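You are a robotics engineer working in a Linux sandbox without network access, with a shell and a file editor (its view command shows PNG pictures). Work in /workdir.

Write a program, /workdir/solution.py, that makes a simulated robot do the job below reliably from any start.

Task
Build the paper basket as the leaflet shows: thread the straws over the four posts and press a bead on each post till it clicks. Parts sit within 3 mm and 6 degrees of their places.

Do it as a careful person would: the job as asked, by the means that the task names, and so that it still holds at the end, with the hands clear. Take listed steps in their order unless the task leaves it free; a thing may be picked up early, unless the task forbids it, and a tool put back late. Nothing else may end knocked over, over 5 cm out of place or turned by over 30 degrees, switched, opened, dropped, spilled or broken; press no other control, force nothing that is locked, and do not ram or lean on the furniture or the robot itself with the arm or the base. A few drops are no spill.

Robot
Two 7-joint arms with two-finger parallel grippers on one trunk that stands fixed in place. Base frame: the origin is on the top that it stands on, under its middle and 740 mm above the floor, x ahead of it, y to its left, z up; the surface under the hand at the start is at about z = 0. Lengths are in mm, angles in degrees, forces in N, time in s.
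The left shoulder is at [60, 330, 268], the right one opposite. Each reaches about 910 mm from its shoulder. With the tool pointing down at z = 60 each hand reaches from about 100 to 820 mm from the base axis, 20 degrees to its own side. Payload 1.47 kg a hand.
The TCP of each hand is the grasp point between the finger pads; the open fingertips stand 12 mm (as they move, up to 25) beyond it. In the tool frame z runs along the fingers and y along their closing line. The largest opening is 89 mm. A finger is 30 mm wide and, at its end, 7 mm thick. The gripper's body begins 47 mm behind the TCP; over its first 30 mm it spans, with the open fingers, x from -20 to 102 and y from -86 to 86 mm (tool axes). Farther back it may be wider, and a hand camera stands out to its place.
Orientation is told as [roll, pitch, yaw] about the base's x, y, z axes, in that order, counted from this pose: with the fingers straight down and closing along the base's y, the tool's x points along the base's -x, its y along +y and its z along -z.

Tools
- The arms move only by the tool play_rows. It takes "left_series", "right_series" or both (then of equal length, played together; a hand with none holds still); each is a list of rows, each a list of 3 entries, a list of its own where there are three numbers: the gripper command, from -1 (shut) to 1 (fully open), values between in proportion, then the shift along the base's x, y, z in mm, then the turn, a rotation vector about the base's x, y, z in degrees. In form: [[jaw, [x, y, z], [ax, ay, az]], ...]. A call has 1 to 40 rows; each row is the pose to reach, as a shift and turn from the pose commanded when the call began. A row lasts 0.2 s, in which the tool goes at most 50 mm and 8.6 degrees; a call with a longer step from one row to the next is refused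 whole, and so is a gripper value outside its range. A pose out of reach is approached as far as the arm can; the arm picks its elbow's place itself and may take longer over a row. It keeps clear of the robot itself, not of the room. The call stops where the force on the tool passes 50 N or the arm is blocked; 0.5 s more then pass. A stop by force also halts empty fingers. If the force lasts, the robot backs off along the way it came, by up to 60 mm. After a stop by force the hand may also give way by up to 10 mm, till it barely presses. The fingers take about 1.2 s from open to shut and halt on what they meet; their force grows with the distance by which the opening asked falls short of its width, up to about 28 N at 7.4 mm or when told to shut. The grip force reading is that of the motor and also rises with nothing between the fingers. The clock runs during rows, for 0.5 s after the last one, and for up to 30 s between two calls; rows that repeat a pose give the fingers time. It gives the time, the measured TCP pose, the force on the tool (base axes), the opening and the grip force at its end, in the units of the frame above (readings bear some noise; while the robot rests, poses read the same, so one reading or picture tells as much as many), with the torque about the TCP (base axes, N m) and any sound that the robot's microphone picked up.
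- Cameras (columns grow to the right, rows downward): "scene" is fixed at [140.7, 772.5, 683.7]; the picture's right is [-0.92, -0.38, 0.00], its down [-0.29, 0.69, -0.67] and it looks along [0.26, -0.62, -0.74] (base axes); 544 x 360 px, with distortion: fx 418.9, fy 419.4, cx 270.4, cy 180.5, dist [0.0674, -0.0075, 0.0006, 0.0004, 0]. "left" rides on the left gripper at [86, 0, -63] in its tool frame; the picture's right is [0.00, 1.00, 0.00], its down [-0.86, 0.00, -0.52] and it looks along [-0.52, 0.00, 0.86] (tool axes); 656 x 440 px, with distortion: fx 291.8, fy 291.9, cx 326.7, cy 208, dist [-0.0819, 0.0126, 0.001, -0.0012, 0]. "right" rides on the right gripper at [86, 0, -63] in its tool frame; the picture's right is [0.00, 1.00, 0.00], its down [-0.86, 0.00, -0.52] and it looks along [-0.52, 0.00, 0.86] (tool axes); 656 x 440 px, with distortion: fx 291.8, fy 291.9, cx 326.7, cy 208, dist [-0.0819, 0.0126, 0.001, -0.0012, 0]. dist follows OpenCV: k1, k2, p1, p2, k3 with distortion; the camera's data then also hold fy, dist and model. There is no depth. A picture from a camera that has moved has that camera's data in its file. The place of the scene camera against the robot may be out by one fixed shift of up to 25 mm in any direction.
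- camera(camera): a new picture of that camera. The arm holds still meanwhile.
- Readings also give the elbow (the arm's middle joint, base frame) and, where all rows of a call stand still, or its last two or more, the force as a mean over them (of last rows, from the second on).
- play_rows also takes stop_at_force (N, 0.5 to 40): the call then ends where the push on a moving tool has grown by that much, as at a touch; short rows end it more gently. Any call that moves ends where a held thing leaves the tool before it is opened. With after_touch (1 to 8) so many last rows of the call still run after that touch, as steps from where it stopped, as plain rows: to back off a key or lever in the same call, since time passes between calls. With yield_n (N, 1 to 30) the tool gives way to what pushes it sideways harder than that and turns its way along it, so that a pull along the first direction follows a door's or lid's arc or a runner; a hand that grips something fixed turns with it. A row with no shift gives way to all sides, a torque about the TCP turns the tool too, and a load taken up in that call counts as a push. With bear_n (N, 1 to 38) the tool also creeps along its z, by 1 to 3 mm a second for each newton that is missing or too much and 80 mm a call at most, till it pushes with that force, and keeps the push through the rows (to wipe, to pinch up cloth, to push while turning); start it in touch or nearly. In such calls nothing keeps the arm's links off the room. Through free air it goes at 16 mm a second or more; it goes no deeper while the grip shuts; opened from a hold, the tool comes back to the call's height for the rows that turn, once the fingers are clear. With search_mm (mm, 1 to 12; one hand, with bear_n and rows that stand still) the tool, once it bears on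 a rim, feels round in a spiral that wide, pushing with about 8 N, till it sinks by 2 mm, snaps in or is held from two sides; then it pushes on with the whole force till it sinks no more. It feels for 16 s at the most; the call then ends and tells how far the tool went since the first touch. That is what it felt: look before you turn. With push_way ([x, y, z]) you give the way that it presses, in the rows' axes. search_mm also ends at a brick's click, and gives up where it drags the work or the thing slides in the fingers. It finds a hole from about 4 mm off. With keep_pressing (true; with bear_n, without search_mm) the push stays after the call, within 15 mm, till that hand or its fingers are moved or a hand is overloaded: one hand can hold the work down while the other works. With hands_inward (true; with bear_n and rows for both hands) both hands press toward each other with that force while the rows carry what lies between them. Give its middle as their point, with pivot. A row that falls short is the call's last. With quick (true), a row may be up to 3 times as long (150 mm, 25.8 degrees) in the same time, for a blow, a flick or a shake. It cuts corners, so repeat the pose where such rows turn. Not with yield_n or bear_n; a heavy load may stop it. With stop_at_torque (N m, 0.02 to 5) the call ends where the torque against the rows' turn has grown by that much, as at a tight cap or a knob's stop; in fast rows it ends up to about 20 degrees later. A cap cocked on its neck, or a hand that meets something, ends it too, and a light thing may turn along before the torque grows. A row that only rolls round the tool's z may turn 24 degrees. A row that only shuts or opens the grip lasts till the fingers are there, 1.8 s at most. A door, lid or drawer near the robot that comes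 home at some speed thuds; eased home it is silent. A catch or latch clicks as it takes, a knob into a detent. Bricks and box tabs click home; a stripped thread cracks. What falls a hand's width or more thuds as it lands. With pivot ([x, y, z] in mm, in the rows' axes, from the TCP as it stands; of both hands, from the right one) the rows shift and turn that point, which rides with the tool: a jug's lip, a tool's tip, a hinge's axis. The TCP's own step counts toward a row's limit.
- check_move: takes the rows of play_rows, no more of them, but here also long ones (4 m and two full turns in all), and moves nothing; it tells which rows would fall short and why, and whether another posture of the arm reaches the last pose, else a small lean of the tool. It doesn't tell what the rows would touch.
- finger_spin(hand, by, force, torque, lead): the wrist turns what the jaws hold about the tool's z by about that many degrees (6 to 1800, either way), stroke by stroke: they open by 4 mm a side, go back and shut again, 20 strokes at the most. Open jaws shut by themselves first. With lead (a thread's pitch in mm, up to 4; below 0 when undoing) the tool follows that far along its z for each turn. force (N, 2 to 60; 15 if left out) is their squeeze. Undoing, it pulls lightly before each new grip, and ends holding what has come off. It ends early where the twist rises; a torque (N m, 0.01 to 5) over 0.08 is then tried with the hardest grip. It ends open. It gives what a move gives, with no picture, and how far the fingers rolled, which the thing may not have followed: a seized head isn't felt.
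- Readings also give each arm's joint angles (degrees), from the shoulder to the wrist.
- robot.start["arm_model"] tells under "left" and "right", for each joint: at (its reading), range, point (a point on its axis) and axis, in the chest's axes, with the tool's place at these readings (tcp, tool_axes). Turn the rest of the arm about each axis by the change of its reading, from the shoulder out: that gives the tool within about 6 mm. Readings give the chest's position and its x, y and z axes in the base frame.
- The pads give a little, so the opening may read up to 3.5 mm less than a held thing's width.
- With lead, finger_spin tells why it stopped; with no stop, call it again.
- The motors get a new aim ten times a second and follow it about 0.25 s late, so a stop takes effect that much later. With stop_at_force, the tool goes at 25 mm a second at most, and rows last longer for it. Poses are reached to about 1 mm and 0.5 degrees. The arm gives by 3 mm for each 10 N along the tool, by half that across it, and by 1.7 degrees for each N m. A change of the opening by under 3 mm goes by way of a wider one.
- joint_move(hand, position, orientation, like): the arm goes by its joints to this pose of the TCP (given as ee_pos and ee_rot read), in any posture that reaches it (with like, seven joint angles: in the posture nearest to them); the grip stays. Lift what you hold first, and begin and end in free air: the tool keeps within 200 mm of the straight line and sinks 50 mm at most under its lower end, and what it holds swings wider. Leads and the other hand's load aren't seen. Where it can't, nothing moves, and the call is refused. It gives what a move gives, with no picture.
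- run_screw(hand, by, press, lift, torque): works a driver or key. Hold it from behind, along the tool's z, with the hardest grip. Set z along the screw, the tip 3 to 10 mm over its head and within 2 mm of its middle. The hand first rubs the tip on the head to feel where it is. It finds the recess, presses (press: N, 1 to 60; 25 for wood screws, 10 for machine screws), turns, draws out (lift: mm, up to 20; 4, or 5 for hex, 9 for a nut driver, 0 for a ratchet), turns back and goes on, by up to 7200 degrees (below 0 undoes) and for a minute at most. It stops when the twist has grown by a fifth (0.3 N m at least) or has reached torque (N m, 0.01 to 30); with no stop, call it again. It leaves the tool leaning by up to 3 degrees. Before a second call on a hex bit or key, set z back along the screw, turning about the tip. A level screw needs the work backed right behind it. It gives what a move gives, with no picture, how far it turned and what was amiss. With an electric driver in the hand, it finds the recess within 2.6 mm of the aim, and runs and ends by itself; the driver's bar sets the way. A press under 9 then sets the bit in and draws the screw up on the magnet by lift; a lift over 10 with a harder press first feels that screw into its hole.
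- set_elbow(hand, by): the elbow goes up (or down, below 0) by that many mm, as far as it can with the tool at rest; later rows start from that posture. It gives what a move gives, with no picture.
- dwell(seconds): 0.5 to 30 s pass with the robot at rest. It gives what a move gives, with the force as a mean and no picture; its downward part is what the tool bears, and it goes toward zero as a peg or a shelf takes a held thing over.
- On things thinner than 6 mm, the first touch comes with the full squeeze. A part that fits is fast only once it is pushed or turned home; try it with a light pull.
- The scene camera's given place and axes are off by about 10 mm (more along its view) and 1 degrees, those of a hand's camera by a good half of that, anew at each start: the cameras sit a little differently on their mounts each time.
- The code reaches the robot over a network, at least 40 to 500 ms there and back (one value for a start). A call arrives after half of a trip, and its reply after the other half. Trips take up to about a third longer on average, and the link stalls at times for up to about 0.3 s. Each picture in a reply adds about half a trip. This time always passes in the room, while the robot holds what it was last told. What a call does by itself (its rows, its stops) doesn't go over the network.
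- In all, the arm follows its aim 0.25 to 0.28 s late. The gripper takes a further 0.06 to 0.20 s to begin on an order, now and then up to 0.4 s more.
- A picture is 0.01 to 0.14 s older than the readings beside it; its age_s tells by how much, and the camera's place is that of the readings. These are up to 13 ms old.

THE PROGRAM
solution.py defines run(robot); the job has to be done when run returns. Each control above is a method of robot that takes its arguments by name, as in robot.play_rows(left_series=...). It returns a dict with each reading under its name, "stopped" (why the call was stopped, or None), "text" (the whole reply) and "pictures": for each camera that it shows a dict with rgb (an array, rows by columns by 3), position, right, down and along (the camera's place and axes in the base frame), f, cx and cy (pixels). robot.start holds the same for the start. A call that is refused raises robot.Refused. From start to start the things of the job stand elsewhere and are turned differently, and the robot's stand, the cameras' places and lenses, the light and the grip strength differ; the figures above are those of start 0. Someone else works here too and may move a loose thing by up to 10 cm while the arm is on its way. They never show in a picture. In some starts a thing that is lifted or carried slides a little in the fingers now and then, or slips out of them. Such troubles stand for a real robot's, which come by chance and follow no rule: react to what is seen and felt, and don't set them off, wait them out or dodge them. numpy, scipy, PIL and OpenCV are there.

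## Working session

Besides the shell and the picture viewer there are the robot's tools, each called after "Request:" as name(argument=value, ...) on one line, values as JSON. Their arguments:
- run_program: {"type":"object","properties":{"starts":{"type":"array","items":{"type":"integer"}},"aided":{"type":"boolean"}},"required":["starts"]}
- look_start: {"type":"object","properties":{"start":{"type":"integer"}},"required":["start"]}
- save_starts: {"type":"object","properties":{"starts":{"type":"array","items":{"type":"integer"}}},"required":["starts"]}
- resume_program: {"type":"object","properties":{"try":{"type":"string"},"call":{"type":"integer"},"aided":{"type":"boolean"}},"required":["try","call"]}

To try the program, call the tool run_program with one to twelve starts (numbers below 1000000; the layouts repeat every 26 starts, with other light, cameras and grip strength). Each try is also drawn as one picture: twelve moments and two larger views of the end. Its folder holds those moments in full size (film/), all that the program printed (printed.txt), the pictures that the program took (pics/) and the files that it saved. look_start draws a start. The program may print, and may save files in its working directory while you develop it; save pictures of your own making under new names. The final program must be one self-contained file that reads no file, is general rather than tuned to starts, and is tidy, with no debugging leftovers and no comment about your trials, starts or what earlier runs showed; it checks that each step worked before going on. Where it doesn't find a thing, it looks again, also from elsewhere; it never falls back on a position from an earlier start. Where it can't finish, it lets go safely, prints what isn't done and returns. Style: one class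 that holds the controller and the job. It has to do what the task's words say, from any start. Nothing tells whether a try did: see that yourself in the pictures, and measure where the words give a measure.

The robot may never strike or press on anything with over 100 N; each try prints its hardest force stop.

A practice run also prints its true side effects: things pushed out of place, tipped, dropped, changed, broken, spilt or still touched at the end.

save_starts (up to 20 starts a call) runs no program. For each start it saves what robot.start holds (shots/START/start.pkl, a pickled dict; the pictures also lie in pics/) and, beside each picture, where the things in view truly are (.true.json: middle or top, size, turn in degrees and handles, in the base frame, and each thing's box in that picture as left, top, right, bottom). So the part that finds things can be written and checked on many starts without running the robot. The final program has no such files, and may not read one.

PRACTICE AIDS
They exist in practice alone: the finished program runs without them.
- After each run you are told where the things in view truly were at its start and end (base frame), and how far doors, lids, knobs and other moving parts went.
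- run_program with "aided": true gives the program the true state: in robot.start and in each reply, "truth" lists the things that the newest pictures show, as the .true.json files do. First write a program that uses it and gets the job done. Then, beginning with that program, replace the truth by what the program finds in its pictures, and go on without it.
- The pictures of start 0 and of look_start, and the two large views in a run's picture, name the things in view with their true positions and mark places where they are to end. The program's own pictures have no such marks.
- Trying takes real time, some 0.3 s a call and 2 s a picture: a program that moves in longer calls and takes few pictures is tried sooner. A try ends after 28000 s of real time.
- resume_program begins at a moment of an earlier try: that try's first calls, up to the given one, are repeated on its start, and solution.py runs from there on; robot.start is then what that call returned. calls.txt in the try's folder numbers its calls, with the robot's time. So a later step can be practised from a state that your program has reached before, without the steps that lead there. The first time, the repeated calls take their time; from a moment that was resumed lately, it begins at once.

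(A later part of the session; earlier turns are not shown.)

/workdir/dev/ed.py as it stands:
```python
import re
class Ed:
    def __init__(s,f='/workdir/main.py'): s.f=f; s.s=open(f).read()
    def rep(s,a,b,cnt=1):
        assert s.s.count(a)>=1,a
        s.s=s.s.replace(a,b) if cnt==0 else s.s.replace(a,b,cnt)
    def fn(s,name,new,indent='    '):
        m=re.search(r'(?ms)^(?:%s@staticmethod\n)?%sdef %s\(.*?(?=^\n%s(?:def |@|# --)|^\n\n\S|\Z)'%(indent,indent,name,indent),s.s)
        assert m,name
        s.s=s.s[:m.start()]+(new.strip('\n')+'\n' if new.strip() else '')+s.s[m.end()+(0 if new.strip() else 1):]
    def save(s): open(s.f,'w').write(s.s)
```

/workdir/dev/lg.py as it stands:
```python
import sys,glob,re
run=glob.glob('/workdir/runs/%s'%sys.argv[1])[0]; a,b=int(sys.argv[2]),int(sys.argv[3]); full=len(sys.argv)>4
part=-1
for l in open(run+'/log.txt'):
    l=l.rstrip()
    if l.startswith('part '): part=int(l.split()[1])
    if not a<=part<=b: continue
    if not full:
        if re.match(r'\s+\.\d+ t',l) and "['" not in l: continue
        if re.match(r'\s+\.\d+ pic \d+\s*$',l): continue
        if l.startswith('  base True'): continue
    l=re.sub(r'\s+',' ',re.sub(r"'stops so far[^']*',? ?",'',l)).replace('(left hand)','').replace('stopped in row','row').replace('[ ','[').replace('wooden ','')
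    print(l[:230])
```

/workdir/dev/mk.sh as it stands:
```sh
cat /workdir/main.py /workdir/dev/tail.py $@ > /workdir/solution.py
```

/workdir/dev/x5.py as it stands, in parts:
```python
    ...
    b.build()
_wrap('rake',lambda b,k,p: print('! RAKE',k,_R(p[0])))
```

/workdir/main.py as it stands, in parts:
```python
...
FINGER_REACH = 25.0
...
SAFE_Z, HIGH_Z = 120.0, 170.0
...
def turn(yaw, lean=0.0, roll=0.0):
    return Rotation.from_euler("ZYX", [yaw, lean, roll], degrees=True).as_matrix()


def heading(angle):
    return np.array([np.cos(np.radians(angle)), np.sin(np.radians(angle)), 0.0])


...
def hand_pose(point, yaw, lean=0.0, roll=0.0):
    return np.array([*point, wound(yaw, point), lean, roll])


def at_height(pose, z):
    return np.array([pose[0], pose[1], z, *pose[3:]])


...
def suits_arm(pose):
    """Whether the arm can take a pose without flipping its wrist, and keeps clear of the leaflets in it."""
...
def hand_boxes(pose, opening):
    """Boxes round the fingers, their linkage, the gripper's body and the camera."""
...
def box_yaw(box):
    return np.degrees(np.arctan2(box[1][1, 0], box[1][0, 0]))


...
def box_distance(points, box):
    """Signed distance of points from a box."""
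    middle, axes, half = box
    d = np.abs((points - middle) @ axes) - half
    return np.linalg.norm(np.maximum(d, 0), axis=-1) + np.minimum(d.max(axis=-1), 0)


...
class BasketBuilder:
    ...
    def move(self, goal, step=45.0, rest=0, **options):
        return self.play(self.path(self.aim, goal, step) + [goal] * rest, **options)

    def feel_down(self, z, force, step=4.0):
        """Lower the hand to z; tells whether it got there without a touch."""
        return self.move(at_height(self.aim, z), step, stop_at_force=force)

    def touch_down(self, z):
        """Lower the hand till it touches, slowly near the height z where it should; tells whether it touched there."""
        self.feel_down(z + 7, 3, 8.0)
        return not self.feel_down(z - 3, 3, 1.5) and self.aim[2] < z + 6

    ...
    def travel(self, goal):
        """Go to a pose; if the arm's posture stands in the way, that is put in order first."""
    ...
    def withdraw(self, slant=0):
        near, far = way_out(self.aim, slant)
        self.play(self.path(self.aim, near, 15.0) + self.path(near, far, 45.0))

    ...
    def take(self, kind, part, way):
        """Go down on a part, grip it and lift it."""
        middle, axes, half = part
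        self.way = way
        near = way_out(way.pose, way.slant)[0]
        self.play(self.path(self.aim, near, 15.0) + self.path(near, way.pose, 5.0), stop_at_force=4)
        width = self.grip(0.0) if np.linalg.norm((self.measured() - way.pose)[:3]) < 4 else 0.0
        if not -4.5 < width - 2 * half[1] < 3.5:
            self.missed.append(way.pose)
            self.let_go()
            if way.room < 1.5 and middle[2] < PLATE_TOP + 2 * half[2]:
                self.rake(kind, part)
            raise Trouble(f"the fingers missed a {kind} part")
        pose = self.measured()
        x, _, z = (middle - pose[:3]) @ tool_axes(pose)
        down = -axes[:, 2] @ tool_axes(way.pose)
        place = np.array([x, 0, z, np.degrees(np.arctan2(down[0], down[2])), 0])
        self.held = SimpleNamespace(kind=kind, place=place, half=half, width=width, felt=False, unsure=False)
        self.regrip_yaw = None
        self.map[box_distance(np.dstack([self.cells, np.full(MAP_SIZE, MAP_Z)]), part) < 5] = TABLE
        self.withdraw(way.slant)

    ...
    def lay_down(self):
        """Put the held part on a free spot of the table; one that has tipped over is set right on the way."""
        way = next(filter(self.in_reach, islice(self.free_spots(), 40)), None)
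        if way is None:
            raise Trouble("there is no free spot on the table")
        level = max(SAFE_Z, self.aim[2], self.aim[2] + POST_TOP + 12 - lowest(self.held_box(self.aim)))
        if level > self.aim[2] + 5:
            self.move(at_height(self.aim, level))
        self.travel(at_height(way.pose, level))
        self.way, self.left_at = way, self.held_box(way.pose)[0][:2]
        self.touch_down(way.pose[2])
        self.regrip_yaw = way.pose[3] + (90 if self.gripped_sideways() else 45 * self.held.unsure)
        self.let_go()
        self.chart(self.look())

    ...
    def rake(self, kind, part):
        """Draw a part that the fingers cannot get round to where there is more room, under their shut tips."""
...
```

```bash
cd /workdir; python3 dev/lg.py 021_start47 1 1 f | grep -A14 -B8 RAKE | cut -c1-250 | head -90
```

```text
 .48 t106 [338.0, 240.1, 170.0] [-0.2, -0.3, 24.4] Fz -0.9 op 20.0
 .49 pic 16
 stray (array([362. , 174.1, 5.4]), np.float64(-172.9), np.float64(0.1))
 .51 t114 [361.5, 174.2, 170.2] [0.1, -0.2, -172.5] Fz 0.6 op 26.0
 take blue [362. 174.1 5.4] -172.9 grip [362. 174.1 27. -172.9 0. 0. ] shift 0 op 26.0 slant 0 cost 48.9
 .52 t121 [361.3, 174.1, 33.1] [0.1, -0.2, -172.6] Fz 2.3 op 26.0 force=4 ['row 14 : touch']
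 .53 t122 [362.4, 174.7, 33.0] [0.1, -0.2, -172.6] Fz 0.1 op 26.0
 .54 t123 [362.4, 173.3, 120.9] [0.2, 0.0, -172.6] Fz -0.5 op 26.0
! RAKE blue [362. 174.1 5.4]
 .55 t125 [363.1, 173.4, 119.6] [0.0, 0.3, -173.1] Fz 0.7 op 0.0
 .56 t129 [362.6, 175.0, 42.8] [-0.1, 0.1, -173.0] Fz 0.3 op 0.0 force=3
 .57 t131 [362.7, 174.5, 35.2] [-0.1, 0.1, -173.0] Fz 0.2 op 0.0 force=3 ['row 7 : touch']
 .58 t132 [363.1, 173.9, 35.2] [-0.1, 0.1, -173.0] Fz 0.2 op 0.0 ear_n=3 ['row 2 : the force on the tool passed its limit at 50 N (the readings are from after the stop)']
 .59 t134 [362.6, 172.9, 119.6] [0.0, 0.3, -173.0] Fz 0.0 op 0.0
! part 1: the fingers missed a blue part
 .60 t135 [363.1, 173.4, 169.8] [-0.1, 0.1, -173.0] Fz -0.1 op 25.8
 .61 t138 [351.1, 247.4, 190.3] [-0.1, 14.9, -106.1] Fz 0.1 op 25.8
 .62 pic 17
 base True [351.9 246.5 -83.3] 288/317
 .63 t143 [343.6, 259.3, 170.2] [0.0, -0.2, -56.0] Fz 0.7 op 25.8
 .64 pic 18
 .65 t146 [361.0, 258.7, 170.1] [0.0, -0.1, -126.1] Fz 0.1 op 25.8
 .66 pic 19
--
 .71 t157 [337.7, 240.0, 169.6] [0.0, -0.2, 23.9] Fz -1.0 op 25.8
 .72 pic 22
 stray (array([362.3, 173.8, 5.3]), np.float64(-172.9), np.float64(0.1))
 .74 t161 [362.4, 173.9, 169.9] [0.2, -0.1, 7.1] Fz -0.3 op 25.8
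 take blue [362.3 173.8 5.3] -172.9 grip [362.3 173.8 27. -352.9 0. 0. ] shift 0 op 26.0 slant 0 cost 52.2
 .75 t168 [362.7, 173.9, 32.9] [0.3, 0.0, 7.2] Fz 1.3 op 25.8 force=4 ['row 14 : touch']
 .76 t169 [362.7, 173.9, 32.9] [0.2, -0.1, 7.2] Fz 1.1 op 25.8
 .77 t170 [363.3, 172.9, 120.7] [0.1, -0.2, 7.2] Fz -0.3 op 25.8
! RAKE blue [362.3 173.8 5.3]
 .78 t176 [361.8, 174.5, 119.7] [-0.4, -0.1, -172.9] Fz 0.5 op 0.2
 .79 t180 [362.1, 173.8, 42.8] [-0.4, -0.1, -172.9] Fz -0.5 op 0.2 force=3
 .80 t182 [362.4, 173.7, 35.2] [-0.4, -0.1, -172.9] Fz 0.2 op 0.2 force=3 ['row 7 : touch']
 .81 t185 [405.0, 166.8, 35.3] [-0.4, -0.1, -172.9] Fz 0.1 op 0.2 ear_n=3 ['row 11 : the force on the tool passed its limit at 50 N (the readings are from after the stop)']
 .82 t186 [405.3, 166.7, 120.4] [-0.3, 0.1, -172.9] Fz -0.4 op 0.2
! part 1: the fingers missed a blue part
 .83 t188 [405.4, 166.3, 170.3] [-0.4, 0.0, -173.0] Fz -0.3 op 25.6
 .84 t190 [352.0, 247.5, 189.7] [-0.2, 14.9, -105.8] Fz -0.1 op 25.6
 .85 pic 23 ['blue straw [378. 172. 6.] y7.0 t0']
 base True [353. 245.8 -82.7] 298/322
 .86 t195 [344.8, 258.5, 169.5] [-0.3, -0.1, -56.0] Fz 1.0 op 25.6
 .87 pic 24
 .88 t199 [362.7, 257.9, 170.7] [-0.2, -0.1, -126.0] Fz 0.1 op 25.6
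 .89 pic 25
--
 .94 t210 [338.4, 239.9, 169.7] [-0.3, 0.0, 24.1] Fz -0.2 op 25.6
 .95 pic 28
 stray (array([378.4, 171.9, 3.5]), np.float64(-172.9), np.float64(-0.3))
 .97 t217 [378.2, 171.8, 170.4] [-0.3, -0.2, -172.6] Fz -1.6 op 25.6
 take blue [378.4 171.9 3.5] -172.9 grip [378.4 171.9 27. -172.9 0. 0. ] shift 0 op 26.0 slant 0 cost 52.2
 .98 t224 [378.7, 172.2, 33.0] [-0.3, -0.1, -172.7] Fz 0.3 op 25.6 force=4 ['row 14 : touch']
 .99 t225 [377.7, 171.4, 32.9] [-0.3, -0.1, -172.8] Fz 0.5 op 25.6
 .100 t226 [377.9, 172.1, 120.0] [-0.2, -0.1, -172.8] Fz 0.2 op 25.6
! RAKE blue [378.4 171.9 3.5]
 .101 t228 [378.8, 171.6, 119.8] [0.2, 0.0, -173.2] Fz 0.0 op 0.0
 .102 t232 [378.3, 170.8, 41.2] [0.2, 0.0, -173.2] Fz -0.4 op 0.0 force=3
 .103 t234 [379.0, 171.5, 35.3] [0.2, 0.0, -173.2] Fz 0.0 op 0.0 force=3 ['row 7 : touch']
 .104 t237 [323.9, 150.0, 35.3] [0.1, 0.0, -173.3] Fz 2.8 op 0.0 ear_n=3
 .105 t238 [324.7, 148.5, 120.0] [0.2, 0.1, -173.3] Fz 0.0 op 0.0
# part 1: the fingers missed a blue part
 .106 t240 [324.2, 149.0, 169.7] [0.2, 0.1, -173.2] Fz -0.2 op 26.0
 .107 t242 [353.6, 246.0, 190.0] [0.4, 15.1, -105.9] Fz -0.4 op 26.0
 .108 pic 29 ['blue straw [361. 161. 6.] y7.0 t0']
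 base True [353.2 245.6 -82.7] 305/305
 .109 t247 [345.2, 259.1, 170.2] [0.2, 0.1, -55.9] Fz -0.5 op 26.0
 .110 pic 30
 .111 t251 [362.2, 257.3, 169.8] [0.0, 0.1, -125.8] Fz -0.7 op 26.0
 .112 pic 31
```

```bash
cd /workdir; for s in 46 47; do grep -n -B6 "50 N\|passed" runs/021_start$s/log.txt | cut -c1-230 | head -50; echo ======; done
```

```text
125-      .105 t220 [337.4, 139.8, 36.1] [0.0, -0.1, -168.6] Fz 1.6 op 25.9 
126-      .106 t222 [337.2, 139.1, 121.5] [0.0, 0.0, -168.6] Fz -0.4 op 25.9 
127-! RAKE blue [336.7 140.5   5.5]
128-      .107 t223 [336.6, 140.5, 120.1] [-0.1, -0.1, -168.1] Fz -0.3 op 0.1 
129-      .108 t227 [334.6, 140.2, 42.9] [-0.1, -0.1, -168.1] Fz -0.4 op 0.1 force=3 
130-      .109 t229 [336.1, 141.6, 35.3] [-0.1, -0.1, -168.1] Fz 0.1 op 0.1 force=3 ['stopped in row 7 (left hand): touch']
131:      .110 t231 [351.0, 143.8, 35.2] [-0.1, -0.1, -168.0] Fz 0.0 op 0.1 ear_n=3 ['stopped in row 5 (left hand): the force on the tool passed its limit at 50 N (the readings are from after the stop)']
--
158-      .133 t278 [342.2, 140.9, 36.1] [-0.1, 0.0, -168.1] Fz 0.1 op 26.3 
159-      .134 t279 [342.9, 141.6, 120.5] [-0.1, 0.1, -168.1] Fz -0.6 op 26.3 
160-! RAKE blue [343.2 141.8   5.5]
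161-      .135 t281 [344.6, 141.7, 120.7] [-0.2, 0.0, -168.0] Fz 0.2 op 0.0 
162-      .136 t284 [343.7, 143.0, 42.2] [0.3, 0.0, -168.0] Fz -0.4 op 0.0 force=3 
163-      .137 t287 [344.0, 142.3, 35.5] [0.3, 0.0, -168.0] Fz -0.2 op 0.0 force=3 ['stopped in row 7 (left hand): touch']
164:      .138 t289 [382.9, 149.4, 35.3] [0.3, 0.0, -168.0] Fz -0.5 op 0.0 ear_n=3 ['stopped in row 10 (left hand): the force on the tool passed its limit at 50 N (the readings are from after the stop)']
--
552-      .453 t1007 [444.9, 254.0, 31.3] [-0.1, -0.3, -68.1] Fz 0.6 op 20.8 
553-      .454 t1009 [442.8, 254.2, 120.3] [0.0, -0.3, -68.1] Fz -0.6 op 20.8 
554-! RAKE black [444.7 253.9   5.5]
555-      .455 t1014 [445.3, 253.5, 119.8] [0.1, 0.0, 111.6] Fz -0.1 op 0.0 
556-      .456 t1018 [443.6, 254.2, 43.3] [0.2, 0.0, 111.7] Fz 0.6 op 0.0 force=3 
557-      .457 t1021 [444.5, 254.1, 35.2] [0.1, 0.0, 111.7] Fz 0.4 op 0.0 force=3 ['stopped in row 7 (left hand): touch']
558:      .458 t1023 [466.9, 224.3, 35.4] [0.1, 0.0, 111.7] Fz 1.1 op 0.0 ear_n=3 ['stopped in row 10 (left hand): the force on the tool passed its limit at 50 N (the readings are from after the stop)']
======
65-      .53 t122 [362.4, 174.7, 33.0] [0.1, -0.2, -172.6] Fz 0.1 op 26.0 
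66-      .54 t123 [362.4, 173.3, 120.9] [0.2, 0.0, -172.6] Fz -0.5 op 26.0 
67-! RAKE blue [362.  174.1   5.4]
68-      .55 t125 [363.1, 173.4, 119.6] [0.0, 0.3, -173.1] Fz 0.7 op 0.0 
69-      .56 t129 [362.6, 175.0, 42.8] [-0.1, 0.1, -173.0] Fz 0.3 op 0.0 force=3 
70-      .57 t131 [362.7, 174.5, 35.2] [-0.1, 0.1, -173.0] Fz 0.2 op 0.0 force=3 ['stopped in row 7 (left hand): touch']
71:      .58 t132 [363.1, 173.9, 35.2] [-0.1, 0.1, -173.0] Fz 0.2 op 0.0 ear_n=3 ['stopped in row 2 (left hand): the force on the tool passed its limit at 50 N (the readings are from after the stop)']
--
92-      .76 t169 [362.7, 173.9, 32.9] [0.2, -0.1, 7.2] Fz 1.1 op 25.8 
93-      .77 t170 [363.3, 172.9, 120.7] [0.1, -0.2, 7.2] Fz -0.3 op 25.8 
94-! RAKE blue [362.3 173.8   5.3]
95-      .78 t176 [361.8, 174.5, 119.7] [-0.4, -0.1, -172.9] Fz 0.5 op 0.2 
96-      .79 t180 [362.1, 173.8, 42.8] [-0.4, -0.1, -172.9] Fz -0.5 op 0.2 force=3 
97-      .80 t182 [362.4, 173.7, 35.2] [-0.4, -0.1, -172.9] Fz 0.2 op 0.2 force=3 ['stopped in row 7 (left hand): touch']
98:      .81 t185 [405.0, 166.8, 35.3] [-0.4, -0.1, -172.9] Fz 0.1 op 0.2 ear_n=3 ['stopped in row 11 (left hand): the force on the tool passed its limit at 50 N (the readings are from after the stop)']
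--
224-      .181 t403 [393.0, 82.3, 36.0] [0.2, 0.0, -86.3] Fz -0.4 op 26.0 
225-      .182 t405 [392.4, 83.2, 121.2] [0.4, -0.1, -86.3] Fz 0.0 op 26.0 
226-! RAKE black [393.2  82.2   5.5]
227-      .183 t410 [393.6, 81.8, 119.6] [-0.1, 0.0, 93.9] Fz -0.3 op 0.0 
228-      .184 t414 [393.1, 82.4, 42.9] [-0.1, 0.0, 94.0] Fz -0.4 op 0.0 force=3 
229-      .185 t417 [393.7, 81.7, 35.2] [-0.1, 0.0, 94.0] Fz 0.2 op 0.0 force=3 ['stopped in row 7 (left hand): touch']
230:      .186 t418 [394.7, 75.6, 35.4] [-0.1, 0.0, 94.0] Fz 0.3 op 0.0 ear_n=3 ['stopped in row 4 (left hand): the force on the tool passed its limit at 50 N (the readings are from after the stop)']
--
478-      .388 t878 [432.1, 253.4, 33.2] [0.2, 0.0, -82.1] Fz 0.2 op 20.7 
479-      .389 t879 [432.0, 252.5, 120.1] [0.3, 0.0, -82.2] Fz -0.3 op 20.7 
480-! RAKE black [432.1 253.    5.5]
481-      .390 t885 [432.2, 253.0, 119.7] [-0.1, 0.1, 97.8] Fz -0.3 op 0.0 
482-      .391 t889 [432.1, 253.3, 42.9] [0.0, 0.1, 97.9] Fz -0.1 op 0.0 force=3 
483-      .392 t891 [432.3, 252.8, 35.2] [0.0, 0.1, 97.9] Fz 0.0 op 0.0 force=3 ['stopped in row 7 (left hand): touch']
484:      .393 t892 [439.0, 254.2, 35.2] [0.0, 0.1, 97.9] Fz -0.1 op 0.0 ear_n=3 ['stopped in row 3 (left hand): the force on the tool passed its limit at 50 N (the readings are from after the stop)']
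======
```

```bash
cd /workdir; python3 dev/lg.py 021_start45 10 10 f | grep -v "pic [0-9]*$" | grep -A9 "stray" | cut -c1-220 | (head -45; echo ...; tail -42)
```

```text
 stray (array([370.3, 249.2, 13.4]), np.float64(0.0), np.float64(0.0))
 .682 t1539 [362.9, 253.0, 169.9] [0.0, -0.1, 151.7] Fz -0.3 op 30.0
 take bead [370.3 249.2 13.4] 0.0 grip [362.4 253.4 32.9 -208.3 0. 0. ] shift 9 op 30.0 slant 0 cost 59.6
 .683 t1544 [362.1, 253.1, 75.7] [-0.1, 0.0, 152.1] Fz 0.3 op 30.0 force=4 ['row 8 : touch']
 .684 t1545 [362.0, 253.2, 75.6] [-0.1, 0.0, 152.1] Fz -0.4 op 30.0
 .685 t1546 [361.6, 253.6, 120.6] [-0.1, 0.1, 152.1] Fz -0.1 op 30.0
! RAKE bead [370.3 249.2 13.4]
 .686 t1547 [357.7, 245.1, 120.6] [-0.1, 0.0, 151.6] Fz -0.4 op 0.0
 .687 t1550 [359.6, 246.0, 85.0] [-0.1, 0.0, 151.6] Fz -0.2 op 0.0 force=3 ['row 6 : touch']
 .688 t1553 [358.8, 245.3, 66.5] [-0.1, 0.0, 151.6] Fz -0.7 op 0.0 force=3 ['row 15 : touch']
--
 stray (array([369.3, 248.5, 11.9]), np.float64(0.0), np.float64(0.0))
 .704 t1594 [361.6, 253.2, 169.9] [0.1, 0.1, 151.8] Fz -0.1 op 30.1
 take bead [369.3 248.5 11.9] 0.0 grip [361.4 252.7 31.4 -208.1 0. 0. ] shift 9 op 30.0 slant 0 cost 81.5
 .705 t1599 [362.6, 253.4, 75.0] [0.1, 0.1, 151.7] Fz -0.2 op 30.1 force=4 ['row 7 : touch']
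 .706 t1600 [362.2, 252.7, 75.6] [0.1, 0.2, 151.7] Fz 7.3 op 30.1
 .707 t1601 [360.5, 253.6, 119.4] [0.1, 0.2, 151.7] Fz 0.5 op 30.1
! RAKE bead [369.3 248.5 11.9]
 .708 t1603 [357.8, 245.1, 121.1] [0.1, 0.1, 151.7] Fz 0.1 op 0.1
 .709 t1606 [356.2, 244.3, 51.5] [0.2, 0.1, 151.7] Fz -0.5 op 0.1 force=3
 .710 t1608 [358.0, 244.6, 49.8] [0.1, 0.2, 151.7] Fz 1.7 op 0.1 force=3 ['row 4 : touch']
--
 stray (array([362.8, 248.5, 10.2]), np.float64(0.0), np.float64(0.0))
 .727 t1652 [356.1, 255.1, 169.6] [0.1, -0.2, 137.0] Fz 0.4 op 29.8
 take bead [362.8 248.5 10.2] 0.0 grip [356.3 254.6 29.7 -223.2 0. 0. ] shift 9 op 30.0 slant 0 cost 83.5
 .728 t1657 [356.9, 253.9, 76.5] [0.0, -0.2, 136.9] Fz 1.4 op 29.8 force=4 ['row 8 : touch']
 .729 t1658 [356.2, 254.2, 76.6] [0.1, -0.2, 136.9] Fz 0.0 op 29.8
 .730 t1659 [354.7, 254.0, 119.6] [0.0, -0.1, 136.9] Fz -0.1 op 29.8
! RAKE bead [362.8 248.5 10.2]
 .731 t1662 [351.2, 245.5, 119.3] [0.1, 0.3, 152.0] Fz 0.0 op 0.6
 .732 t1665 [351.9, 244.8, 51.0] [0.1, 0.3, 152.0] Fz 2.2 op 0.6 force=3 ['row 9 : touch']
 .733 t1667 [352.0, 244.8, 51.1] [0.1, 0.3, 152.0] Fz -0.4 op 0.6 force=3 ['row 3 : touch']
--
 stray (array([363.8, 248.4, 10.2]), np.float64(0.0), np.float64(0.0))
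 .749 t1711 [354.2, 249.9, 170.0] [-0.1, -0.2, 166.7] Fz -0.2 op 29.9
 take bead [363.8 248.4 10.2] 0.0 grip [355.1 250.4 29.7 -193.2 0. 0. ] shift 9 op 30.0 slant 0 cost 94.8
 .750 t1716 [356.2, 250.2, 76.5] [-0.2, -0.2, 166.6] Fz 0.7 op 29.9 force=4 ['row 8 : touch']
 .751 t1717 [355.9, 250.3, 76.5] [-0.1, -0.2, 166.6] Fz -0.5 op 29.9
 .752 t1718 [353.4, 248.5, 119.1] [-0.1, -0.2, 166.6] Fz 0.5 op 29.9
! RAKE bead [363.8 248.4 10.2]
 .753 t1720 [351.2, 244.5, 119.0] [-0.1, -0.2, 152.1] Fz 0.4 op 0.0
 .754 t1724 [351.1, 245.7, 51.0] [-0.1, -0.2, 152.1] Fz 1.3 op 0.0 force=3 ['row 9 : touch']
 .755 t1725 [351.5, 245.6, 51.0] [-0.1, -0.2, 152.1] Fz 0.3 op 0.0 force=3 ['row 2 : touch']
--
 stray (array([364.1, 248. , 10.1]), np.float64(0.0), np.float64(0.0))
...
 .1128 t2692 [347.6, 259.7, 168.9] [0.2, 0.1, 136.7] Fz 0.5 op 30.0
 take bead [354. 253.4 12. ] 0.0 grip [347.5 259.6 31.5 -223.2 0. 0. ] shift 9 op 30.0 slant 0 cost 83.1
 .1129 t2697 [348.6, 258.9, 76.6] [0.1, 0.1, 136.6] Fz 1.5 op 30.0 force=4 ['row 7 : touch']
 .1130 t2698 [348.6, 259.0, 76.6] [0.2, 0.1, 136.6] Fz -0.1 op 30.0
 .1131 t2699 [347.7, 259.8, 120.1] [0.2, 0.1, 136.6] Fz 0.3 op 30.0
! RAKE bead [354. 253.4 12. ]
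 .1132 t2703 [349.3, 246.2, 120.2] [0.2, -0.1, -118.1] Fz -0.1 op 0.0
 .1133 t2706 [348.9, 245.4, 51.8] [0.1, -0.1, -118.2] Fz -0.3 op 0.0 force=3
 .1134 t2708 [349.2, 246.1, 51.2] [0.2, -0.1, -118.2] Fz 1.4 op 0.0 force=3 ['row 3 : touch']
--
 stray (array([354.5, 253.9, 11.3]), np.float64(0.0), np.float64(0.0))
 .1150 t2748 [345.7, 256.1, 169.6] [0.0, -0.1, 167.1] Fz -0.6 op 30.1
 take bead [354.5 253.9 11.3] 0.0 grip [345.8 256. 30.8 -193.2 0. 0. ] shift 9 op 30.0 slant 0 cost 83.3
 .1151 t2752 [345.7, 256.3, 76.5] [-0.1, -0.1, 167.1] Fz 1.2 op 30.1 force=4 ['row 7 : touch']
 .1152 t2753 [345.9, 256.3, 76.5] [0.0, -0.1, 167.1] Fz 0.9 op 30.1
 .1153 t2755 [346.1, 255.6, 121.5] [0.0, 0.2, 167.0] Fz 0.0 op 30.1
! RAKE bead [354.5 253.9 11.3]
 .1154 t2758 [351.1, 245.8, 120.2] [-0.1, 0.2, -118.4] Fz 0.7 op 0.0
 .1155 t2761 [350.1, 245.7, 51.1] [-0.2, 0.2, -118.4] Fz 1.6 op 0.0 force=3
 .1156 t2762 [350.5, 245.7, 51.1] [-0.2, 0.2, -118.4] Fz 1.5 op 0.0 force=3 ['row 3 : touch']
--
 stray (array([355.2, 253. , 12.1]), np.float64(0.0), np.float64(0.0))
 .1172 t2802 [356.3, 253.0, 169.3] [0.2, -0.1, 61.9] Fz 0.5 op 30.1
 take bead [355.2 253. 12.1] 0.0 grip [355.2 253. 31.6 -298.2 0. 0. ] shift 0 op 30.0 slant 0 cost 87.8
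 .1173 t2806 [356.3, 252.5, 80.2] [0.1, -0.1, 61.9] Fz 2.2 op 29.8 force=4 ['row 7 : touch']
 .1174 t2807 [356.4, 252.5, 80.2] [0.2, -0.1, 61.9] Fz 1.1 op 29.8
 .1175 t2808 [355.8, 253.7, 120.2] [0.1, -0.1, 61.9] Fz -0.5 op 29.9
! RAKE bead [355.2 253. 12.1]
 .1176 t2814 [349.6, 245.3, 119.8] [0.1, 0.0, -118.2] Fz 0.6 op 0.2
 .1177 t2818 [350.0, 244.2, 51.5] [0.0, 0.0, -118.3] Fz 0.0 op 0.2 force=3
 .1178 t2819 [350.5, 244.1, 51.2] [0.1, 0.0, -118.3] Fz 1.0 op 0.2 force=3 ['row 3 : touch']
--
 stray (array([355.8, 253. , 11.4]), np.float64(0.0), np.float64(0.0))
 .1194 t2862 [352.5, 258.3, 170.5] [-0.1, 0.1, -58.0] Fz 0.0 op 30.0
 take bead [355.8 253. 11.4] 0.0 grip [352.7 258.1 30.9 -58.2 0. 0. ] shift -6 op 30.0 slant 0 cost 87.8
 .1195 t2867 [352.1, 258.2, 76.6] [-0.1, 0.1, -58.1] Fz 1.2 op 30.0 force=4 ['row 7 : touch']
 .1196 t2868 [352.1, 258.2, 76.6] [-0.1, 0.1, -58.1] Fz 0.5 op 30.0
 .1197 t2869 [350.6, 257.1, 120.7] [0.0, 0.0, -58.1] Fz -0.3 op 30.0
! RAKE bead [355.8 253. 11.4]
 .1198 t2872 [353.1, 245.2, 118.9] [0.0, 0.1, -118.2] Fz 0.3 op 0.0
 .1199 t2875 [352.7, 246.3, 51.3] [0.0, 0.1, -118.1] Fz 0.7 op 0.0 force=3 ['row 9 : touch']
 .1200 t2876 [353.7, 246.3, 51.0] [0.0, 0.1, -118.1] Fz 0.9 op 0.0 force=3 ['row 2 : touch']
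```

```bash
cd /workdir/dev; cat > e31.py <<'EOF'
from ed import Ed
e=Ed()
e.fn('rake','''
    def shove(self, kind, part):
        """Push a part that the fingers cannot get round into the open; a bead in a corner is drawn under their shut tips."""
        middle, _, half = part
        obstacles = self.obstacles(part)
        obstacles = obstacles[obstacles[:, 2] > middle[2]]

        def room(boxes, shift):
            return min(box_distance(obstacles - shift, box).min() for box in boxes)

        if kind == "bead":
            yaws, lags, distance = self.base[2] + np.arange(0, 360, 45), (28, 0, -8), 25
        else:
            yaws, lags, distance = box_yaw(part) + np.array([0, 180]), (half[0] + 20,), 60
        best = (-np.inf, None, None)
        for yaw, lag, aside, flip in product(yaws, lags, (0, -8, 8), (0, 180)):
            pose = hand_pose(middle + turn(yaw) @ [-lag, aside, FINGER_REACH], yaw + flip)
            shift = distance * heading(yaw)
            if suits_arm(pose):
                score = (10 * min(2, *[room(hand_boxes(pose, 0), share * shift) for share in (0, 0.5, 1)])
                         + min(20, room([part], shift)) + min(0, room([part], shift / 3)) + (lag - abs(aside)) / 4)
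                best = max(best, (score, pose, shift), key=lambda choice: choice[0])
        _, pose, shift = best
        if pose is not None:
            self.opening = 0.0
            self.travel(at_height(pose, SAFE_Z))
            if self.feel_down(pose[2] + 2 * half[2], 3, 8.0) and not self.feel_down(pose[2], 2, 1.5):
                self.move(at_height(self.aim, self.aim[2] - 1))
            if self.aim[2] < pose[2] + 2 * half[2]:
                self.move(self.aim + [*shift, 0, 0, 0], 3.0, stop_at_force=8)
            self.withdraw()
            self.opening = self.way.opening
''')
e.rep('self.rake(kind, part)','self.shove(kind, part)')
e.rep('''        self.touch_down(way.pose[2])
''','''        self.feel_down(way.pose[2] + 7, 3, 8.0)
        self.feel_down(way.pose[2] - 3, 3, 1.5)
''')
e.fn('touch_down','')
e.save()
EOF
python3 e31.py; cd ..; python3 -c "import main"; sed -i "s/_wrap('rake'/_wrap('shove'/" dev/x5.py; grep -n "def feel_down" -A10 main.py; sh dev/mk.sh dev/x5.py
```

```text
345:    def feel_down(self, z, force, step=4.0):
346-        """Lower the hand to z; tells whether it got there without a touch."""
347-        return self.move(at_height(self.aim, z), step, stop_at_force=force)
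348-
349-    def pressing(self):
350-        return self.reading["left_wrist_force"][2] > 3
351-
352-    def route(self, start, goal):
353-        """Up, across above the posts, and down; a hand that swings round straightens, lest the wrist flip."""
354-        stops = [start, at_height(start, max(start[2], SAFE_Z)), at_height(goal, max(goal[2], SAFE_Z)), goal]
355-        if twist(start) * twist(goal) < 0 and np.abs([*start[4:], *goal[4:]]).max() > 16:
```

Request:
run_program(starts=[45,46,47], aided=true)

```text
start 45: the program ran to its end; ended at 2010 s after 898 calls; force stops 0; side effects: none; picture: runs/022_start45/film.png
truly, at the start (base frame, mm): basket base middle [358.0, 243.0, 38.0], turned -92.0 degrees; blue straw middle [316.0, 82.0, 6.0], turned -89.0 degrees; blue straw middle [273.0, 453.0, 6.0], turned -92.0 degrees; black straw middle [371.0, 449.0, 6.0], turned -91.0 degrees; black straw middle [138.0, 146.0, 6.0], turned -82.0 degrees; purple straw middle [164.0, 364.0, 6.0], turned -72.0 degrees; purple straw middle [421.0, 82.0, 6.0], turned -96.0 degrees; black straw middle [225.0, 77.0, 6.0], turned -81.0 degrees; black straw middle [337.0, 454.0, 6.0], turned -94.0 degrees; teal straw middle [417.0, 399.0, 6.0], turned -96.0 degrees; teal straw middle [365.0, 87.0, 6.0], turned -105.0 degrees; wooden bead middle [342.0, 351.0, 8.0], turned 27.0 degrees; wooden bead middle [242.0, 323.0, 8.0], turned -17.0 degrees; wooden bead middle [200.0, 226.0, 8.0], turned -6.0 degrees; wooden bead middle [164.0, 237.0, 8.0], turned 10.0 degrees; bearing block middle [408.0, -90.0, 14.0], turned -96.0 degrees
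truly, at the end (base frame, mm): basket base middle [382.0, 226.0, 38.0], turned -95.0 degrees; blue straw middle [433.0, 222.0, 14.0], turned -95.0 degrees; blue straw middle [333.0, 230.0, 14.0], turned 85.0 degrees; black straw middle [387.0, 275.0, 25.0], turned -5.0 degrees; black straw middle [379.0, 176.0, 47.0], turned -5.0 degrees; purple straw middle [333.0, 230.0, 36.0], turned -95.0 degrees; purple straw middle [432.0, 221.0, 36.0], turned -95.0 degrees; black straw middle [379.0, 176.0, 25.0], turned -5.0 degrees; black straw middle [387.0, 275.0, 47.0], turned 175.0 degrees; teal straw middle [333.0, 230.0, 58.0], turned -95.0 degrees; teal straw middle [432.0, 221.0, 58.0], turned -95.0 degrees; wooden bead middle [428.0, 172.0, 71.0], turned -61.0 degrees; wooden bead middle [437.0, 271.0, 71.0], turned 147.0 degrees; wooden bead middle [337.0, 280.0, 71.0], turned -28.0 degrees; wooden bead middle [328.0, 180.0, 71.0], turned -108.0 degrees; leaflet middle [600.0, 249.0, 133.0], turned -99.0 degrees
! part 1: DROP [355.1 170.2]
! part 1: dropped
! RAKE blue [356.6 170.    5. ]
! part 1: the fingers missed a blue part
! RAKE blue [410.  169.8   5.5]
! part 1: the fingers missed a blue part
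! RAKE blue [413.  169.7   5.5]
! part 3: DROP [405.9  84.7]
! part 3: dropped
! RAKE black [404.8  82.4   5.5]
! part 3: the fingers missed a black part
! part 3: a black part is not where it was
! part 6: DROP [460.8 257.9]
! part 6: dropped
! RAKE black [460.8 257.2   1.6]
! part 6: the fingers missed a black part
! RAKE black [453.9 311.1   5.5]
! part 6: the fingers missed a black part
! RAKE black [460.3 257.    5.5]
! part 10: the fingers missed a bead part
! part 10: DROP [411.4 189.4]
! part 10: dropped
! RAKE bead [414.2 194.2  11. ]
! part 10: the fingers missed a bead part
! part 12: DROP [345.9 194.6]
! part 12: dropped
! RAKE bead [343.5 198.8  10.4]
! part 12: the fingers missed a bead part
! RAKE bead [343.7 198.7  10.7]
! part 12: the fingers missed a bead part

start 46: the program ran to its end; ended at 1333 s after 596 calls; force stops 0; side effects: none; picture: runs/022_start46/film.png
truly, at the start (base frame, mm): basket base middle [339.0, 229.0, 38.0], turned -79.0 degrees; blue straw middle [311.0, 72.0, 6.0], turned -86.0 degrees; blue straw middle [178.0, 292.0, 6.0], turned -80.0 degrees; black straw middle [364.0, 422.0, 6.0], turned -87.0 degrees; black straw middle [178.0, 36.0, 6.0], turned -69.0 degrees; purple straw middle [258.0, 394.0, 6.0], turned -89.0 degrees; purple straw middle [402.0, 46.0, 6.0], turned -95.0 degrees; black straw middle [251.0, 65.0, 6.0], turned -100.0 degrees; black straw middle [295.0, 424.0, 6.0], turned -83.0 degrees; teal straw middle [405.0, 411.0, 6.0], turned -88.0 degrees; teal straw middle [354.0, 69.0, 6.0], turned -83.0 degrees; wooden bead middle [224.0, 340.0, 8.0], turned 13.0 degrees; wooden bead middle [229.0, 267.0, 8.0], turned -6.0 degrees; wooden bead middle [232.0, 205.0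, 8.0], turned 1.0 degrees; wooden bead middle [206.0, 153.0, 8.0], turned 2.0 degrees; bearing block middle [473.0, -85.0, 14.0], turned -83.0 degrees
truly, at the end (base frame, mm): basket base middle [369.0, 242.0, 38.0], turned -73.0 degrees; blue straw middle [417.0, 258.0, 14.0], turned -73.0 degrees; blue straw middle [379.0, 162.0, 6.0], turned 12.0 degrees; black straw middle [364.0, 422.0, 6.0], turned -87.0 degrees; black straw middle [178.0, 36.0, 6.0], turned -69.0 degrees; purple straw middle [258.0, 394.0, 6.0], turned -89.0 degrees; purple straw middle [402.0, 46.0, 6.0], turned -95.0 degrees; black straw middle [275.0, 66.0, 6.0], turned -98.0 degrees; black straw middle [295.0, 424.0, 6.0], turned -83.0 degrees; teal straw middle [405.0, 411.0, 6.0], turned -88.0 degrees; teal straw middle [354.0, 69.0, 6.0], turned -83.0 degrees; wooden bead middle [224.0, 340.0, 8.0], turned 13.0 degrees; wooden bead middle [229.0, 267.0, 8.0], turned -6.0 degrees; wooden bead middle [232.0, 205.0, 8.0], turned 1.0 degrees; wooden bead middle [206.0, 153.0, 8.0], turned 2.0 degrees; leaflet middle [572.0, 192.0, 133.0], turned -92.0 degrees
! part 1: the fingers missed a blue part
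! part 1: DROP [353.6 155.9]
! part 1: dropped
! RAKE blue [355.4 156.9   5.8]
! part 1: the fingers missed a blue part
! RAKE blue [355.3 157.    6. ]
! RAKE blue [358.8 157.8   6.4]
! RAKE blue [359.2 157.5   6.1]
! RAKE blue [378.8 161.5   4.3]
! RAKE blue [379.  161.5   4.1]
! RAKE blue [378.8 161.6   4.3]
! RAKE blue [378.7 161.4   4.1]
! RAKE blue [379.1 161.4   4.4]
! RAKE blue [379.1 161.5   4.5]
! RAKE blue [378.7 161.3   4.2]
! RAKE blue [379.3 161.7   4.5]
! RAKE blue [379.2 161.7   4.2]
! RAKE blue [379.1 161.6   4.4]
! RAKE blue [379.2 161.5   4.4]
! RAKE blue [379.1 161.9   5.3]
! RAKE blue [379.3 161.5   4.5]
! RAKE blue [378.6 162.2   5.5]
! RAKE blue [380.5 162.6   5.5]
! RAKE blue [377.4 161.8   5.5]
! RAKE blue [377.3 161.8   5.5]
! RAKE blue [379.5 161.6   4. ]
! RAKE blue [380.2 162.6   5.5]
! part 1: the fingers missed a blue part
Not done: the fingers missed a blue part. Still to be mounted: blue, black, black, purple, purple, black, blac

start 47: the program ran to its end; ended at 2212 s after 934 calls; force stops 0; side effects: none; picture: runs/022_start47/film.png
truly, at the start (base frame, mm): basket base middle [351.0, 246.0, 38.0], turned -83.0 degrees; blue straw middle [313.0, 85.0, 6.0], turned -94.0 degrees; blue straw middle [265.0, 418.0, 6.0], turned -87.0 degrees; black straw middle [359.0, 404.0, 6.0], turned -87.0 degrees; black straw middle [160.0, 54.0, 6.0], turned -127.0 degrees; purple straw middle [161.0, 295.0, 6.0], turned -72.0 degrees; purple straw middle [407.0, 84.0, 6.0], turned -86.0 degrees; black straw middle [245.0, 32.0, 6.0], turned -78.0 degrees; black straw middle [324.0, 456.0, 6.0], turned -88.0 degrees; teal straw middle [409.0, 414.0, 6.0], turned -106.0 degrees; teal straw middle [359.0, 74.0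, 6.0], turned -100.0 degrees; wooden bead middle [221.0, 309.0, 8.0], turned -15.0 degrees; wooden bead middle [307.0, 352.0, 8.0], turned -29.0 degrees; wooden bead middle [243.0, 240.0, 8.0], turned 26.0 degrees; wooden bead middle [250.0, 157.0, 8.0], turned 9.0 degrees; bearing block middle [473.0, -85.0, 14.0], turned -83.0 degrees
truly, at the end (base frame, mm): basket base middle [381.0, 218.0, 38.0], turned -85.0 degrees; blue straw middle [431.0, 223.0, 14.0], turned -85.0 degrees; blue straw middle [332.0, 214.0, 14.0], turned 95.0 degrees; black straw middle [377.0, 268.0, 25.0], turned 5.0 degrees; black straw middle [386.0, 169.0, 47.0], turned -175.0 degrees; purple straw middle [332.0, 214.0, 36.0], turned -85.0 degrees; purple straw middle [431.0, 222.0, 36.0], turned -85.0 degrees; black straw middle [386.0, 168.0, 25.0], turned 5.0 degrees; black straw middle [377.0, 268.0, 47.0], turned -175.0 degrees; teal straw middle [332.0, 213.0, 58.0], turned -85.0 degrees; teal straw middle [430.0, 223.0, 58.0], turned -84.0 degrees; wooden bead middle [336.0, 164.0, 71.0], turned -50.0 degrees; wooden bead middle [426.0, 272.0, 71.0], turned 150.0 degrees; wooden bead middle [327.0, 263.0, 71.0], turned -69.0 degrees; wooden bead middle [435.0, 173.0, 71.0], turned -131.0 degrees; leaflet middle [603.0, 241.0, 133.0], turned -100.0 degrees
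! part 1: DROP [360.8 173.3]
! part 1: dropped
! RAKE blue [363.1 174.1   5.9]
! part 1: the fingers missed a blue part
! RAKE blue [416.7 182.    5.5]
! part 1: the fingers missed a blue part
! RAKE blue [419.7 182.3   5.5]
! part 3: DROP [392.3  84. ]
! part 3: dropped
! RAKE black [392.8  84.4   5.5]
! part 3: the fingers missed a black part
! part 6: DROP [451.4 278.3]
! part 6: dropped
! RAKE black [451.1 277.9   0.9]
! part 6: the fingers missed a black part
! RAKE black [434.4 331.4   1.5]
! part 6: the fingers missed a black part
! RAKE black [451.2 279.3   5.5]
! part 10: DROP [409.  200.6]
! part 10: dropped
! RAKE bead [411.3 204.2  12. ]
! part 10: the fingers missed a bead part
! RAKE bead [415.3 183.7  13. ]
! part 10: the fingers missed a bead part
! RAKE bead [416.1 183.3  12.7]
! RAKE bead [415.9 183.2  12.7]
! RAKE bead [415.8 197.   12.8]
! part 10: a bead part does not show in its place
! part 12: DROP [413.9 189.2]
! part 12: dropped
! RAKE bead [414.4 191.4  12.2]
! part 12: the fingers missed a bead part
! part 13: the fingers missed a bead part
```

```bash
cd /workdir; python3 dev/lg.py 022_start46 1 1 f | grep -v "pic [0-9]*$" | grep -A12 "^ take" | grep -v "^--" | cut -c1-200 | sed -n '1,75p'; echo; python3 dev/lg.py 022_start47 1 1 f | grep  "take\|RAKE\|touch\|base T" | cut -c1-200 | head -40
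```

```text
 take blue [178.5 293.2 5.5] 99.3 grip [186.9 241.9 31.1 -80.7 35. 0. ] shift 50 op 26.0 slant 1 cost 57.5
 .31 t73 [186.6, 242.9, 30.9] [-0.3, 35.3, -80.4] Fz 0.3 op 26.0 force=4
 .32 t74 [186.5, 242.8, 30.9] [-0.3, 35.3, -80.9] Fz 0.4 op 0.0
 .33 t76 [186.5, 242.8, 30.9] [-0.3, 35.3, -80.9] Fz 0.2 op 26.2
 .34 t78 [193.7, 195.2, 121.7] [0.1, 35.0, -80.6] Fz -0.2 op 26.2
! part 1: the fingers missed a blue part
 .35 t79 [194.5, 194.7, 169.4] [0.1, 35.0, -80.5] Fz -0.1 op 26.2
 .36 t80 [340.7, 228.6, 189.5] [0.1, 15.1, -109.7] Fz 0.3 op 26.2
 .37 pic 11 ['blue straw [171. 391. 6.] y-81.0 t0']
 base True [340.4 228.8 -79.2] 321/325
 .38 t86 [332.8, 241.9, 169.7] [-0.3, 0.2, -59.6] Fz 0.6 op 26.2
 .40 t89 [349.6, 240.2, 170.3] [-0.2, 0.0, -129.7] Fz -0.3 op 26.2
 .42 t93 [354.2, 223.9, 170.3] [0.0, 0.4, 160.4] Fz 0.2 op 26.2
 take blue [170.9 389.5 5.5] 98.9 grip [165.5 423.6 29.6 -261.1 50. 0. ] shift 25 op 26.0 slant 1 cost 58.5
 .55 t126 [165.9, 423.5, 29.4] [0.1, 50.1, 99.1] Fz 0.3 op 26.2 force=4
 .56 t128 [165.9, 423.5, 29.3] [0.1, 50.1, 99.1] Fz 0.2 op 13.1
 .57 t130 [151.6, 506.0, 119.0] [0.2, 50.1, 99.2] Fz -0.1 op 13.1
 LAY DOWN [3.8 0. 41.6 -50. 0. ] 13.1
 .59 t134 [157.0, 519.2, 119.4] [-0.1, 50.2, 178.9] Fz 0.2 op 13.1
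 .60 t138 [157.2, 519.0, 36.8] [-0.1, 50.2, 178.9] Fz -1.1 op 13.1 force=3
 .61 t140 [158.4, 519.5, 29.2] [-0.2, 50.3, 178.8] Fz 1.3 op 13.1 force=3 ['row 7 : touch']
 .62 t141 [158.4, 519.3, 29.2] [-0.2, 50.3, 178.9] Fz -0.3 op 25.8
 .63 t142 [157.6, 518.1, 121.6] [-0.4, 50.0, 178.9] Fz 0.1 op 25.8
 .64 pic 20 ['blue straw [191. 519. 6.] y-1.0 t0']
 .66 t146 [190.2, 518.3, 121.3] [-0.2, 0.0, 179.2] Fz -0.1 op 25.8
 take blue [190. 518.4 5.5] 179.1 grip [190. 518.4 27. -180.9 0. 0. ] shift 0 op 26.0 slant 0 cost 0.0
 .68 t151 [190.0, 518.2, 26.2] [0.0, -0.1, 179.2] Fz -0.1 op 25.8 force=4
 .69 t153 [190.0, 518.2, 26.4] [0.0, -0.1, 179.2] Fz -0.1 op 13.1
 .70 t155 [191.1, 517.5, 118.7] [-0.1, -0.1, 179.1] Fz 0.5 op 13.1
 .71 t158 [352.0, 156.3, 120.3] [0.2, -0.2, -169.1] Fz -0.1 op 12.8
 .72 t162 [354.0, 156.0, 35.6] [0.2, -0.2, -169.1] Fz 0.1 op 12.8 force=3
 .73 t167 [352.6, 155.6, 120.6] [0.2, 0.0, -169.1] Fz -0.2 op 19.9
! part 1: DROP [353.6 155.9]
! part 1: dropped
 .74 t168 [352.8, 157.8, 171.8] [0.2, 0.0, -169.2] Fz 0.0 op 19.9
 .75 t170 [340.3, 228.4, 190.0] [0.1, 15.0, -109.7] Fz 0.0 op 19.9
 .76 pic 22 ['blue straw [355. 157. 6.] y11.0 t0']
 base True [340.7 228.8 -79.2] 266/290
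 take blue [355.4 156.9 5.8] -169.2 grip [355.4 156.9 27.3 -169.2 0. 0. ] shift 0 op 26.0 slant 0 cost 47.4
 .89 t205 [355.7, 157.1, 33.1] [0.0, -0.3, -168.8] Fz 1.1 op 25.9 force=4 ['row 14 : touch']
 .90 t206 [355.7, 157.1, 33.1] [0.0, -0.3, -168.8] Fz 0.4 op 25.9
 .91 t207 [355.0, 156.3, 122.7] [0.1, -0.2, -168.8] Fz -1.2 op 25.9
! RAKE blue [355.4 156.9 5.8]
 .92 t209 [438.6, 164.7, 121.4] [0.0, 0.1, -169.3] Fz -0.7 op 0.1
 .93 t212 [438.6, 165.3, 65.3] [0.0, 0.3, -169.3] Fz 1.4 op 0.1 force=3 ['row 8 : touch']
 .94 t213 [439.7, 166.6, 119.7] [0.0, 0.3, -169.3] Fz 0.8 op 0.1
! part 1: the fingers missed a blue part
 .95 t214 [439.0, 167.3, 169.1] [0.0, 0.3, -169.3] Fz 0.3 op 26.0
 .96 t217 [341.1, 227.7, 190.8] [0.3, 14.9, -109.9] Fz 0.2 op 26.0
 base True [340.6 228.7 -79.3] 281/316
 .98 t222 [333.7, 240.1, 170.9] [0.0, -0.2, -60.1] Fz 0.6 op 26.0
 take blue [355.3 157. 6. ] -169.1 grip [355.3 157. 27.5 -349.1 0. 0. ] shift 0 op 26.0 slant 0 cost 52.1
 .110 t247 [354.5, 156.6, 33.1] [0.0, 0.0, 10.9] Fz 1.3 op 26.0 force=4 ['row 14 : touch']
 .111 t248 [355.7, 155.9, 32.9] [0.0, 0.0, 10.9] Fz 0.3 op 26.0
 .112 t249 [355.0, 156.0, 120.9] [-0.1, -0.1, 10.9] Fz -0.5 op 26.0
! RAKE blue [355.3 157. 6. ]
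 .113 t255 [275.3, 134.3, 118.9] [-0.2, 0.0, -169.3] Fz -0.5 op 0.0
 .114 t259 [275.7, 133.3, 41.2] [-0.2, -0.1, -169.4] Fz -0.2 op 0.0 force=3
 .115 t261 [275.6, 133.2, 35.4] [-0.2, 0.0, -169.4] Fz -0.3 op 0.0 force=2 ['row 7 : touch']
 .116 t262 [275.6, 133.2, 35.4] [-0.2, -0.1, -169.4] Fz 4.2 op 0.0
 .117 t264 [291.5, 135.4, 35.5] [-0.2, -0.1, -169.4] Fz 1.6 op 0.0 force=8 ['row 8 : touch']
 .118 t266 [291.0, 135.0, 117.9] [0.0, 0.2, -169.4] Fz -0.6 op 0.0
# part 1: the fingers missed a blue part
 .119 t267 [291.5, 135.8, 170.1] [0.0, 0.2, -169.4] Fz 0.6 op 25.9
 take blue [358.8 157.8 6.4] -169.3 grip [358.8 157.8 27.9 -169.3 0. 0. ] shift 0 op 21.0 slant 0 cost 74.4
 .134 t304 [359.1, 157.5, 33.1] [0.1, 0.0, -169.1] Fz 1.2 op 21.2 force=4 ['row 14 : touch']
 .135 t305 [359.0, 157.5, 33.1] [0.2, 0.0, -169.1] Fz 1.4 op 21.2
 .136 t306 [359.1, 159.5, 119.5] [0.3, 0.1, -169.2] Fz -0.5 op 20.5
! RAKE blue [358.8 157.8 6.4]
 .137 t309 [442.4, 164.5, 121.8] [0.1, -0.1, -169.2] Fz 0.4 op 0.0
 .138 t312 [442.7, 164.1, 72.5] [0.1, 0.1, -169.2] Fz -0.3 op 0.0 force=3 ['row 7 : touch']
 .139 t313 [441.9, 164.6, 120.4] [0.1, 0.0, -169.3] Fz 0.3 op 0.0
# part 1: the fingers missed a blue part
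 .140 t314 [442.9, 163.8, 168.2] [0.1, 0.2, -169.3] Fz 0.1 op 20.8
 .141 t316 [340.4, 229.4, 191.6] [-0.1, 14.9, -109.7] Fz -0.2 op 20.8

 take blue [265.2 418.9 5.5] 93.1 grip [265.2 418.9 27. -266.9 0. 0. ] shift 0 op 26.0 slant 0 cost 0.0
 base True [351.3 246.4 -83.1] 272/291
 take blue [363.1 174.1 5.9] -173.0 grip [363.1 174.1 27.4 -173. 0. 0. ] shift 0 op 26.0 slant 0 cost 48.4
 .52 t124 [362.3, 174.6, 33.1] [-0.1, -0.1, -173.3] Fz 1.2 op 26.0 force=4 ['row 14 : touch']
! RAKE blue [363.1 174.1 5.9]
 base True [379.3 259. -74.8] 360/371
 base True [379.1 258.6 -74.7] 294/297
 take blue [416.7 182. 5.5] -171.3 grip [416.7 182. 27. -171.3 0. 0. ] shift 0 op 21.0 slant 0 cost 46.0
 .80 t189 [416.8, 182.1, 33.0] [0.1, 0.1, -171.1] Fz 1.8 op 20.9 force=4 ['row 10 : touch']
! RAKE blue [416.7 182. 5.5]
 .84 t195 [501.7, 187.1, 118.4] [0.2, 0.3, -171.1] Fz -0.7 op 0.0 force=3 ['row 2 : touch']
 base True [379.2 258.8 -74.7] 309/312
 base True [379.2 258.6 -74.8] 280/314
 take blue [419.7 182.3 5.5] -171.3 grip [419.7 182.3 27. -351.3 0. 0. ] shift 0 op 21.0 slant 0 cost 57.8
 .106 t248 [419.6, 182.2, 32.7] [0.0, -0.2, 8.5] Fz 0.2 op 20.8 force=4 ['row 10 : touch']
! RAKE blue [419.7 182.3 5.5]
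 .110 t255 [503.7, 187.1, 74.5] [-0.1, -0.1, 8.5] Fz 0.4 op 0.0 force=3 ['row 7 : touch']
 base True [379.1 258.9 -74.8] 305/305
 base True [379.5 258.6 -74.8] 357/375
 take blue [418.7 182. 5.5] -171.4 grip [462.6 188.7 30.6 -351.4 20. 0. ] shift 50 op 21.0 slant 0 cost 64.5
 .138 t325 [298.4, 138.5, 30.3] [0.1, 19.9, 88.8] Fz -0.3 op 12.9 force=3 ['row 7 : touch']
 base True [378.8 258.9 -75.1] 131/136
 take blue [297.3 95.3 5.5] 88.6 grip [297.3 95.3 27. -271.4 0. 0. ] shift 0 op 26.0 slant 0 cost 0.0
 base True [379.4 259. -74.6] 263/264
 .152 t352 [331.8, 246.3, 34.9] [0.1, 0.1, 105.3] Fz 2.3 op 13.3 force=5 ['row 15 : touch']
 base True [379.6 258.9 -74.4] 282/320
```

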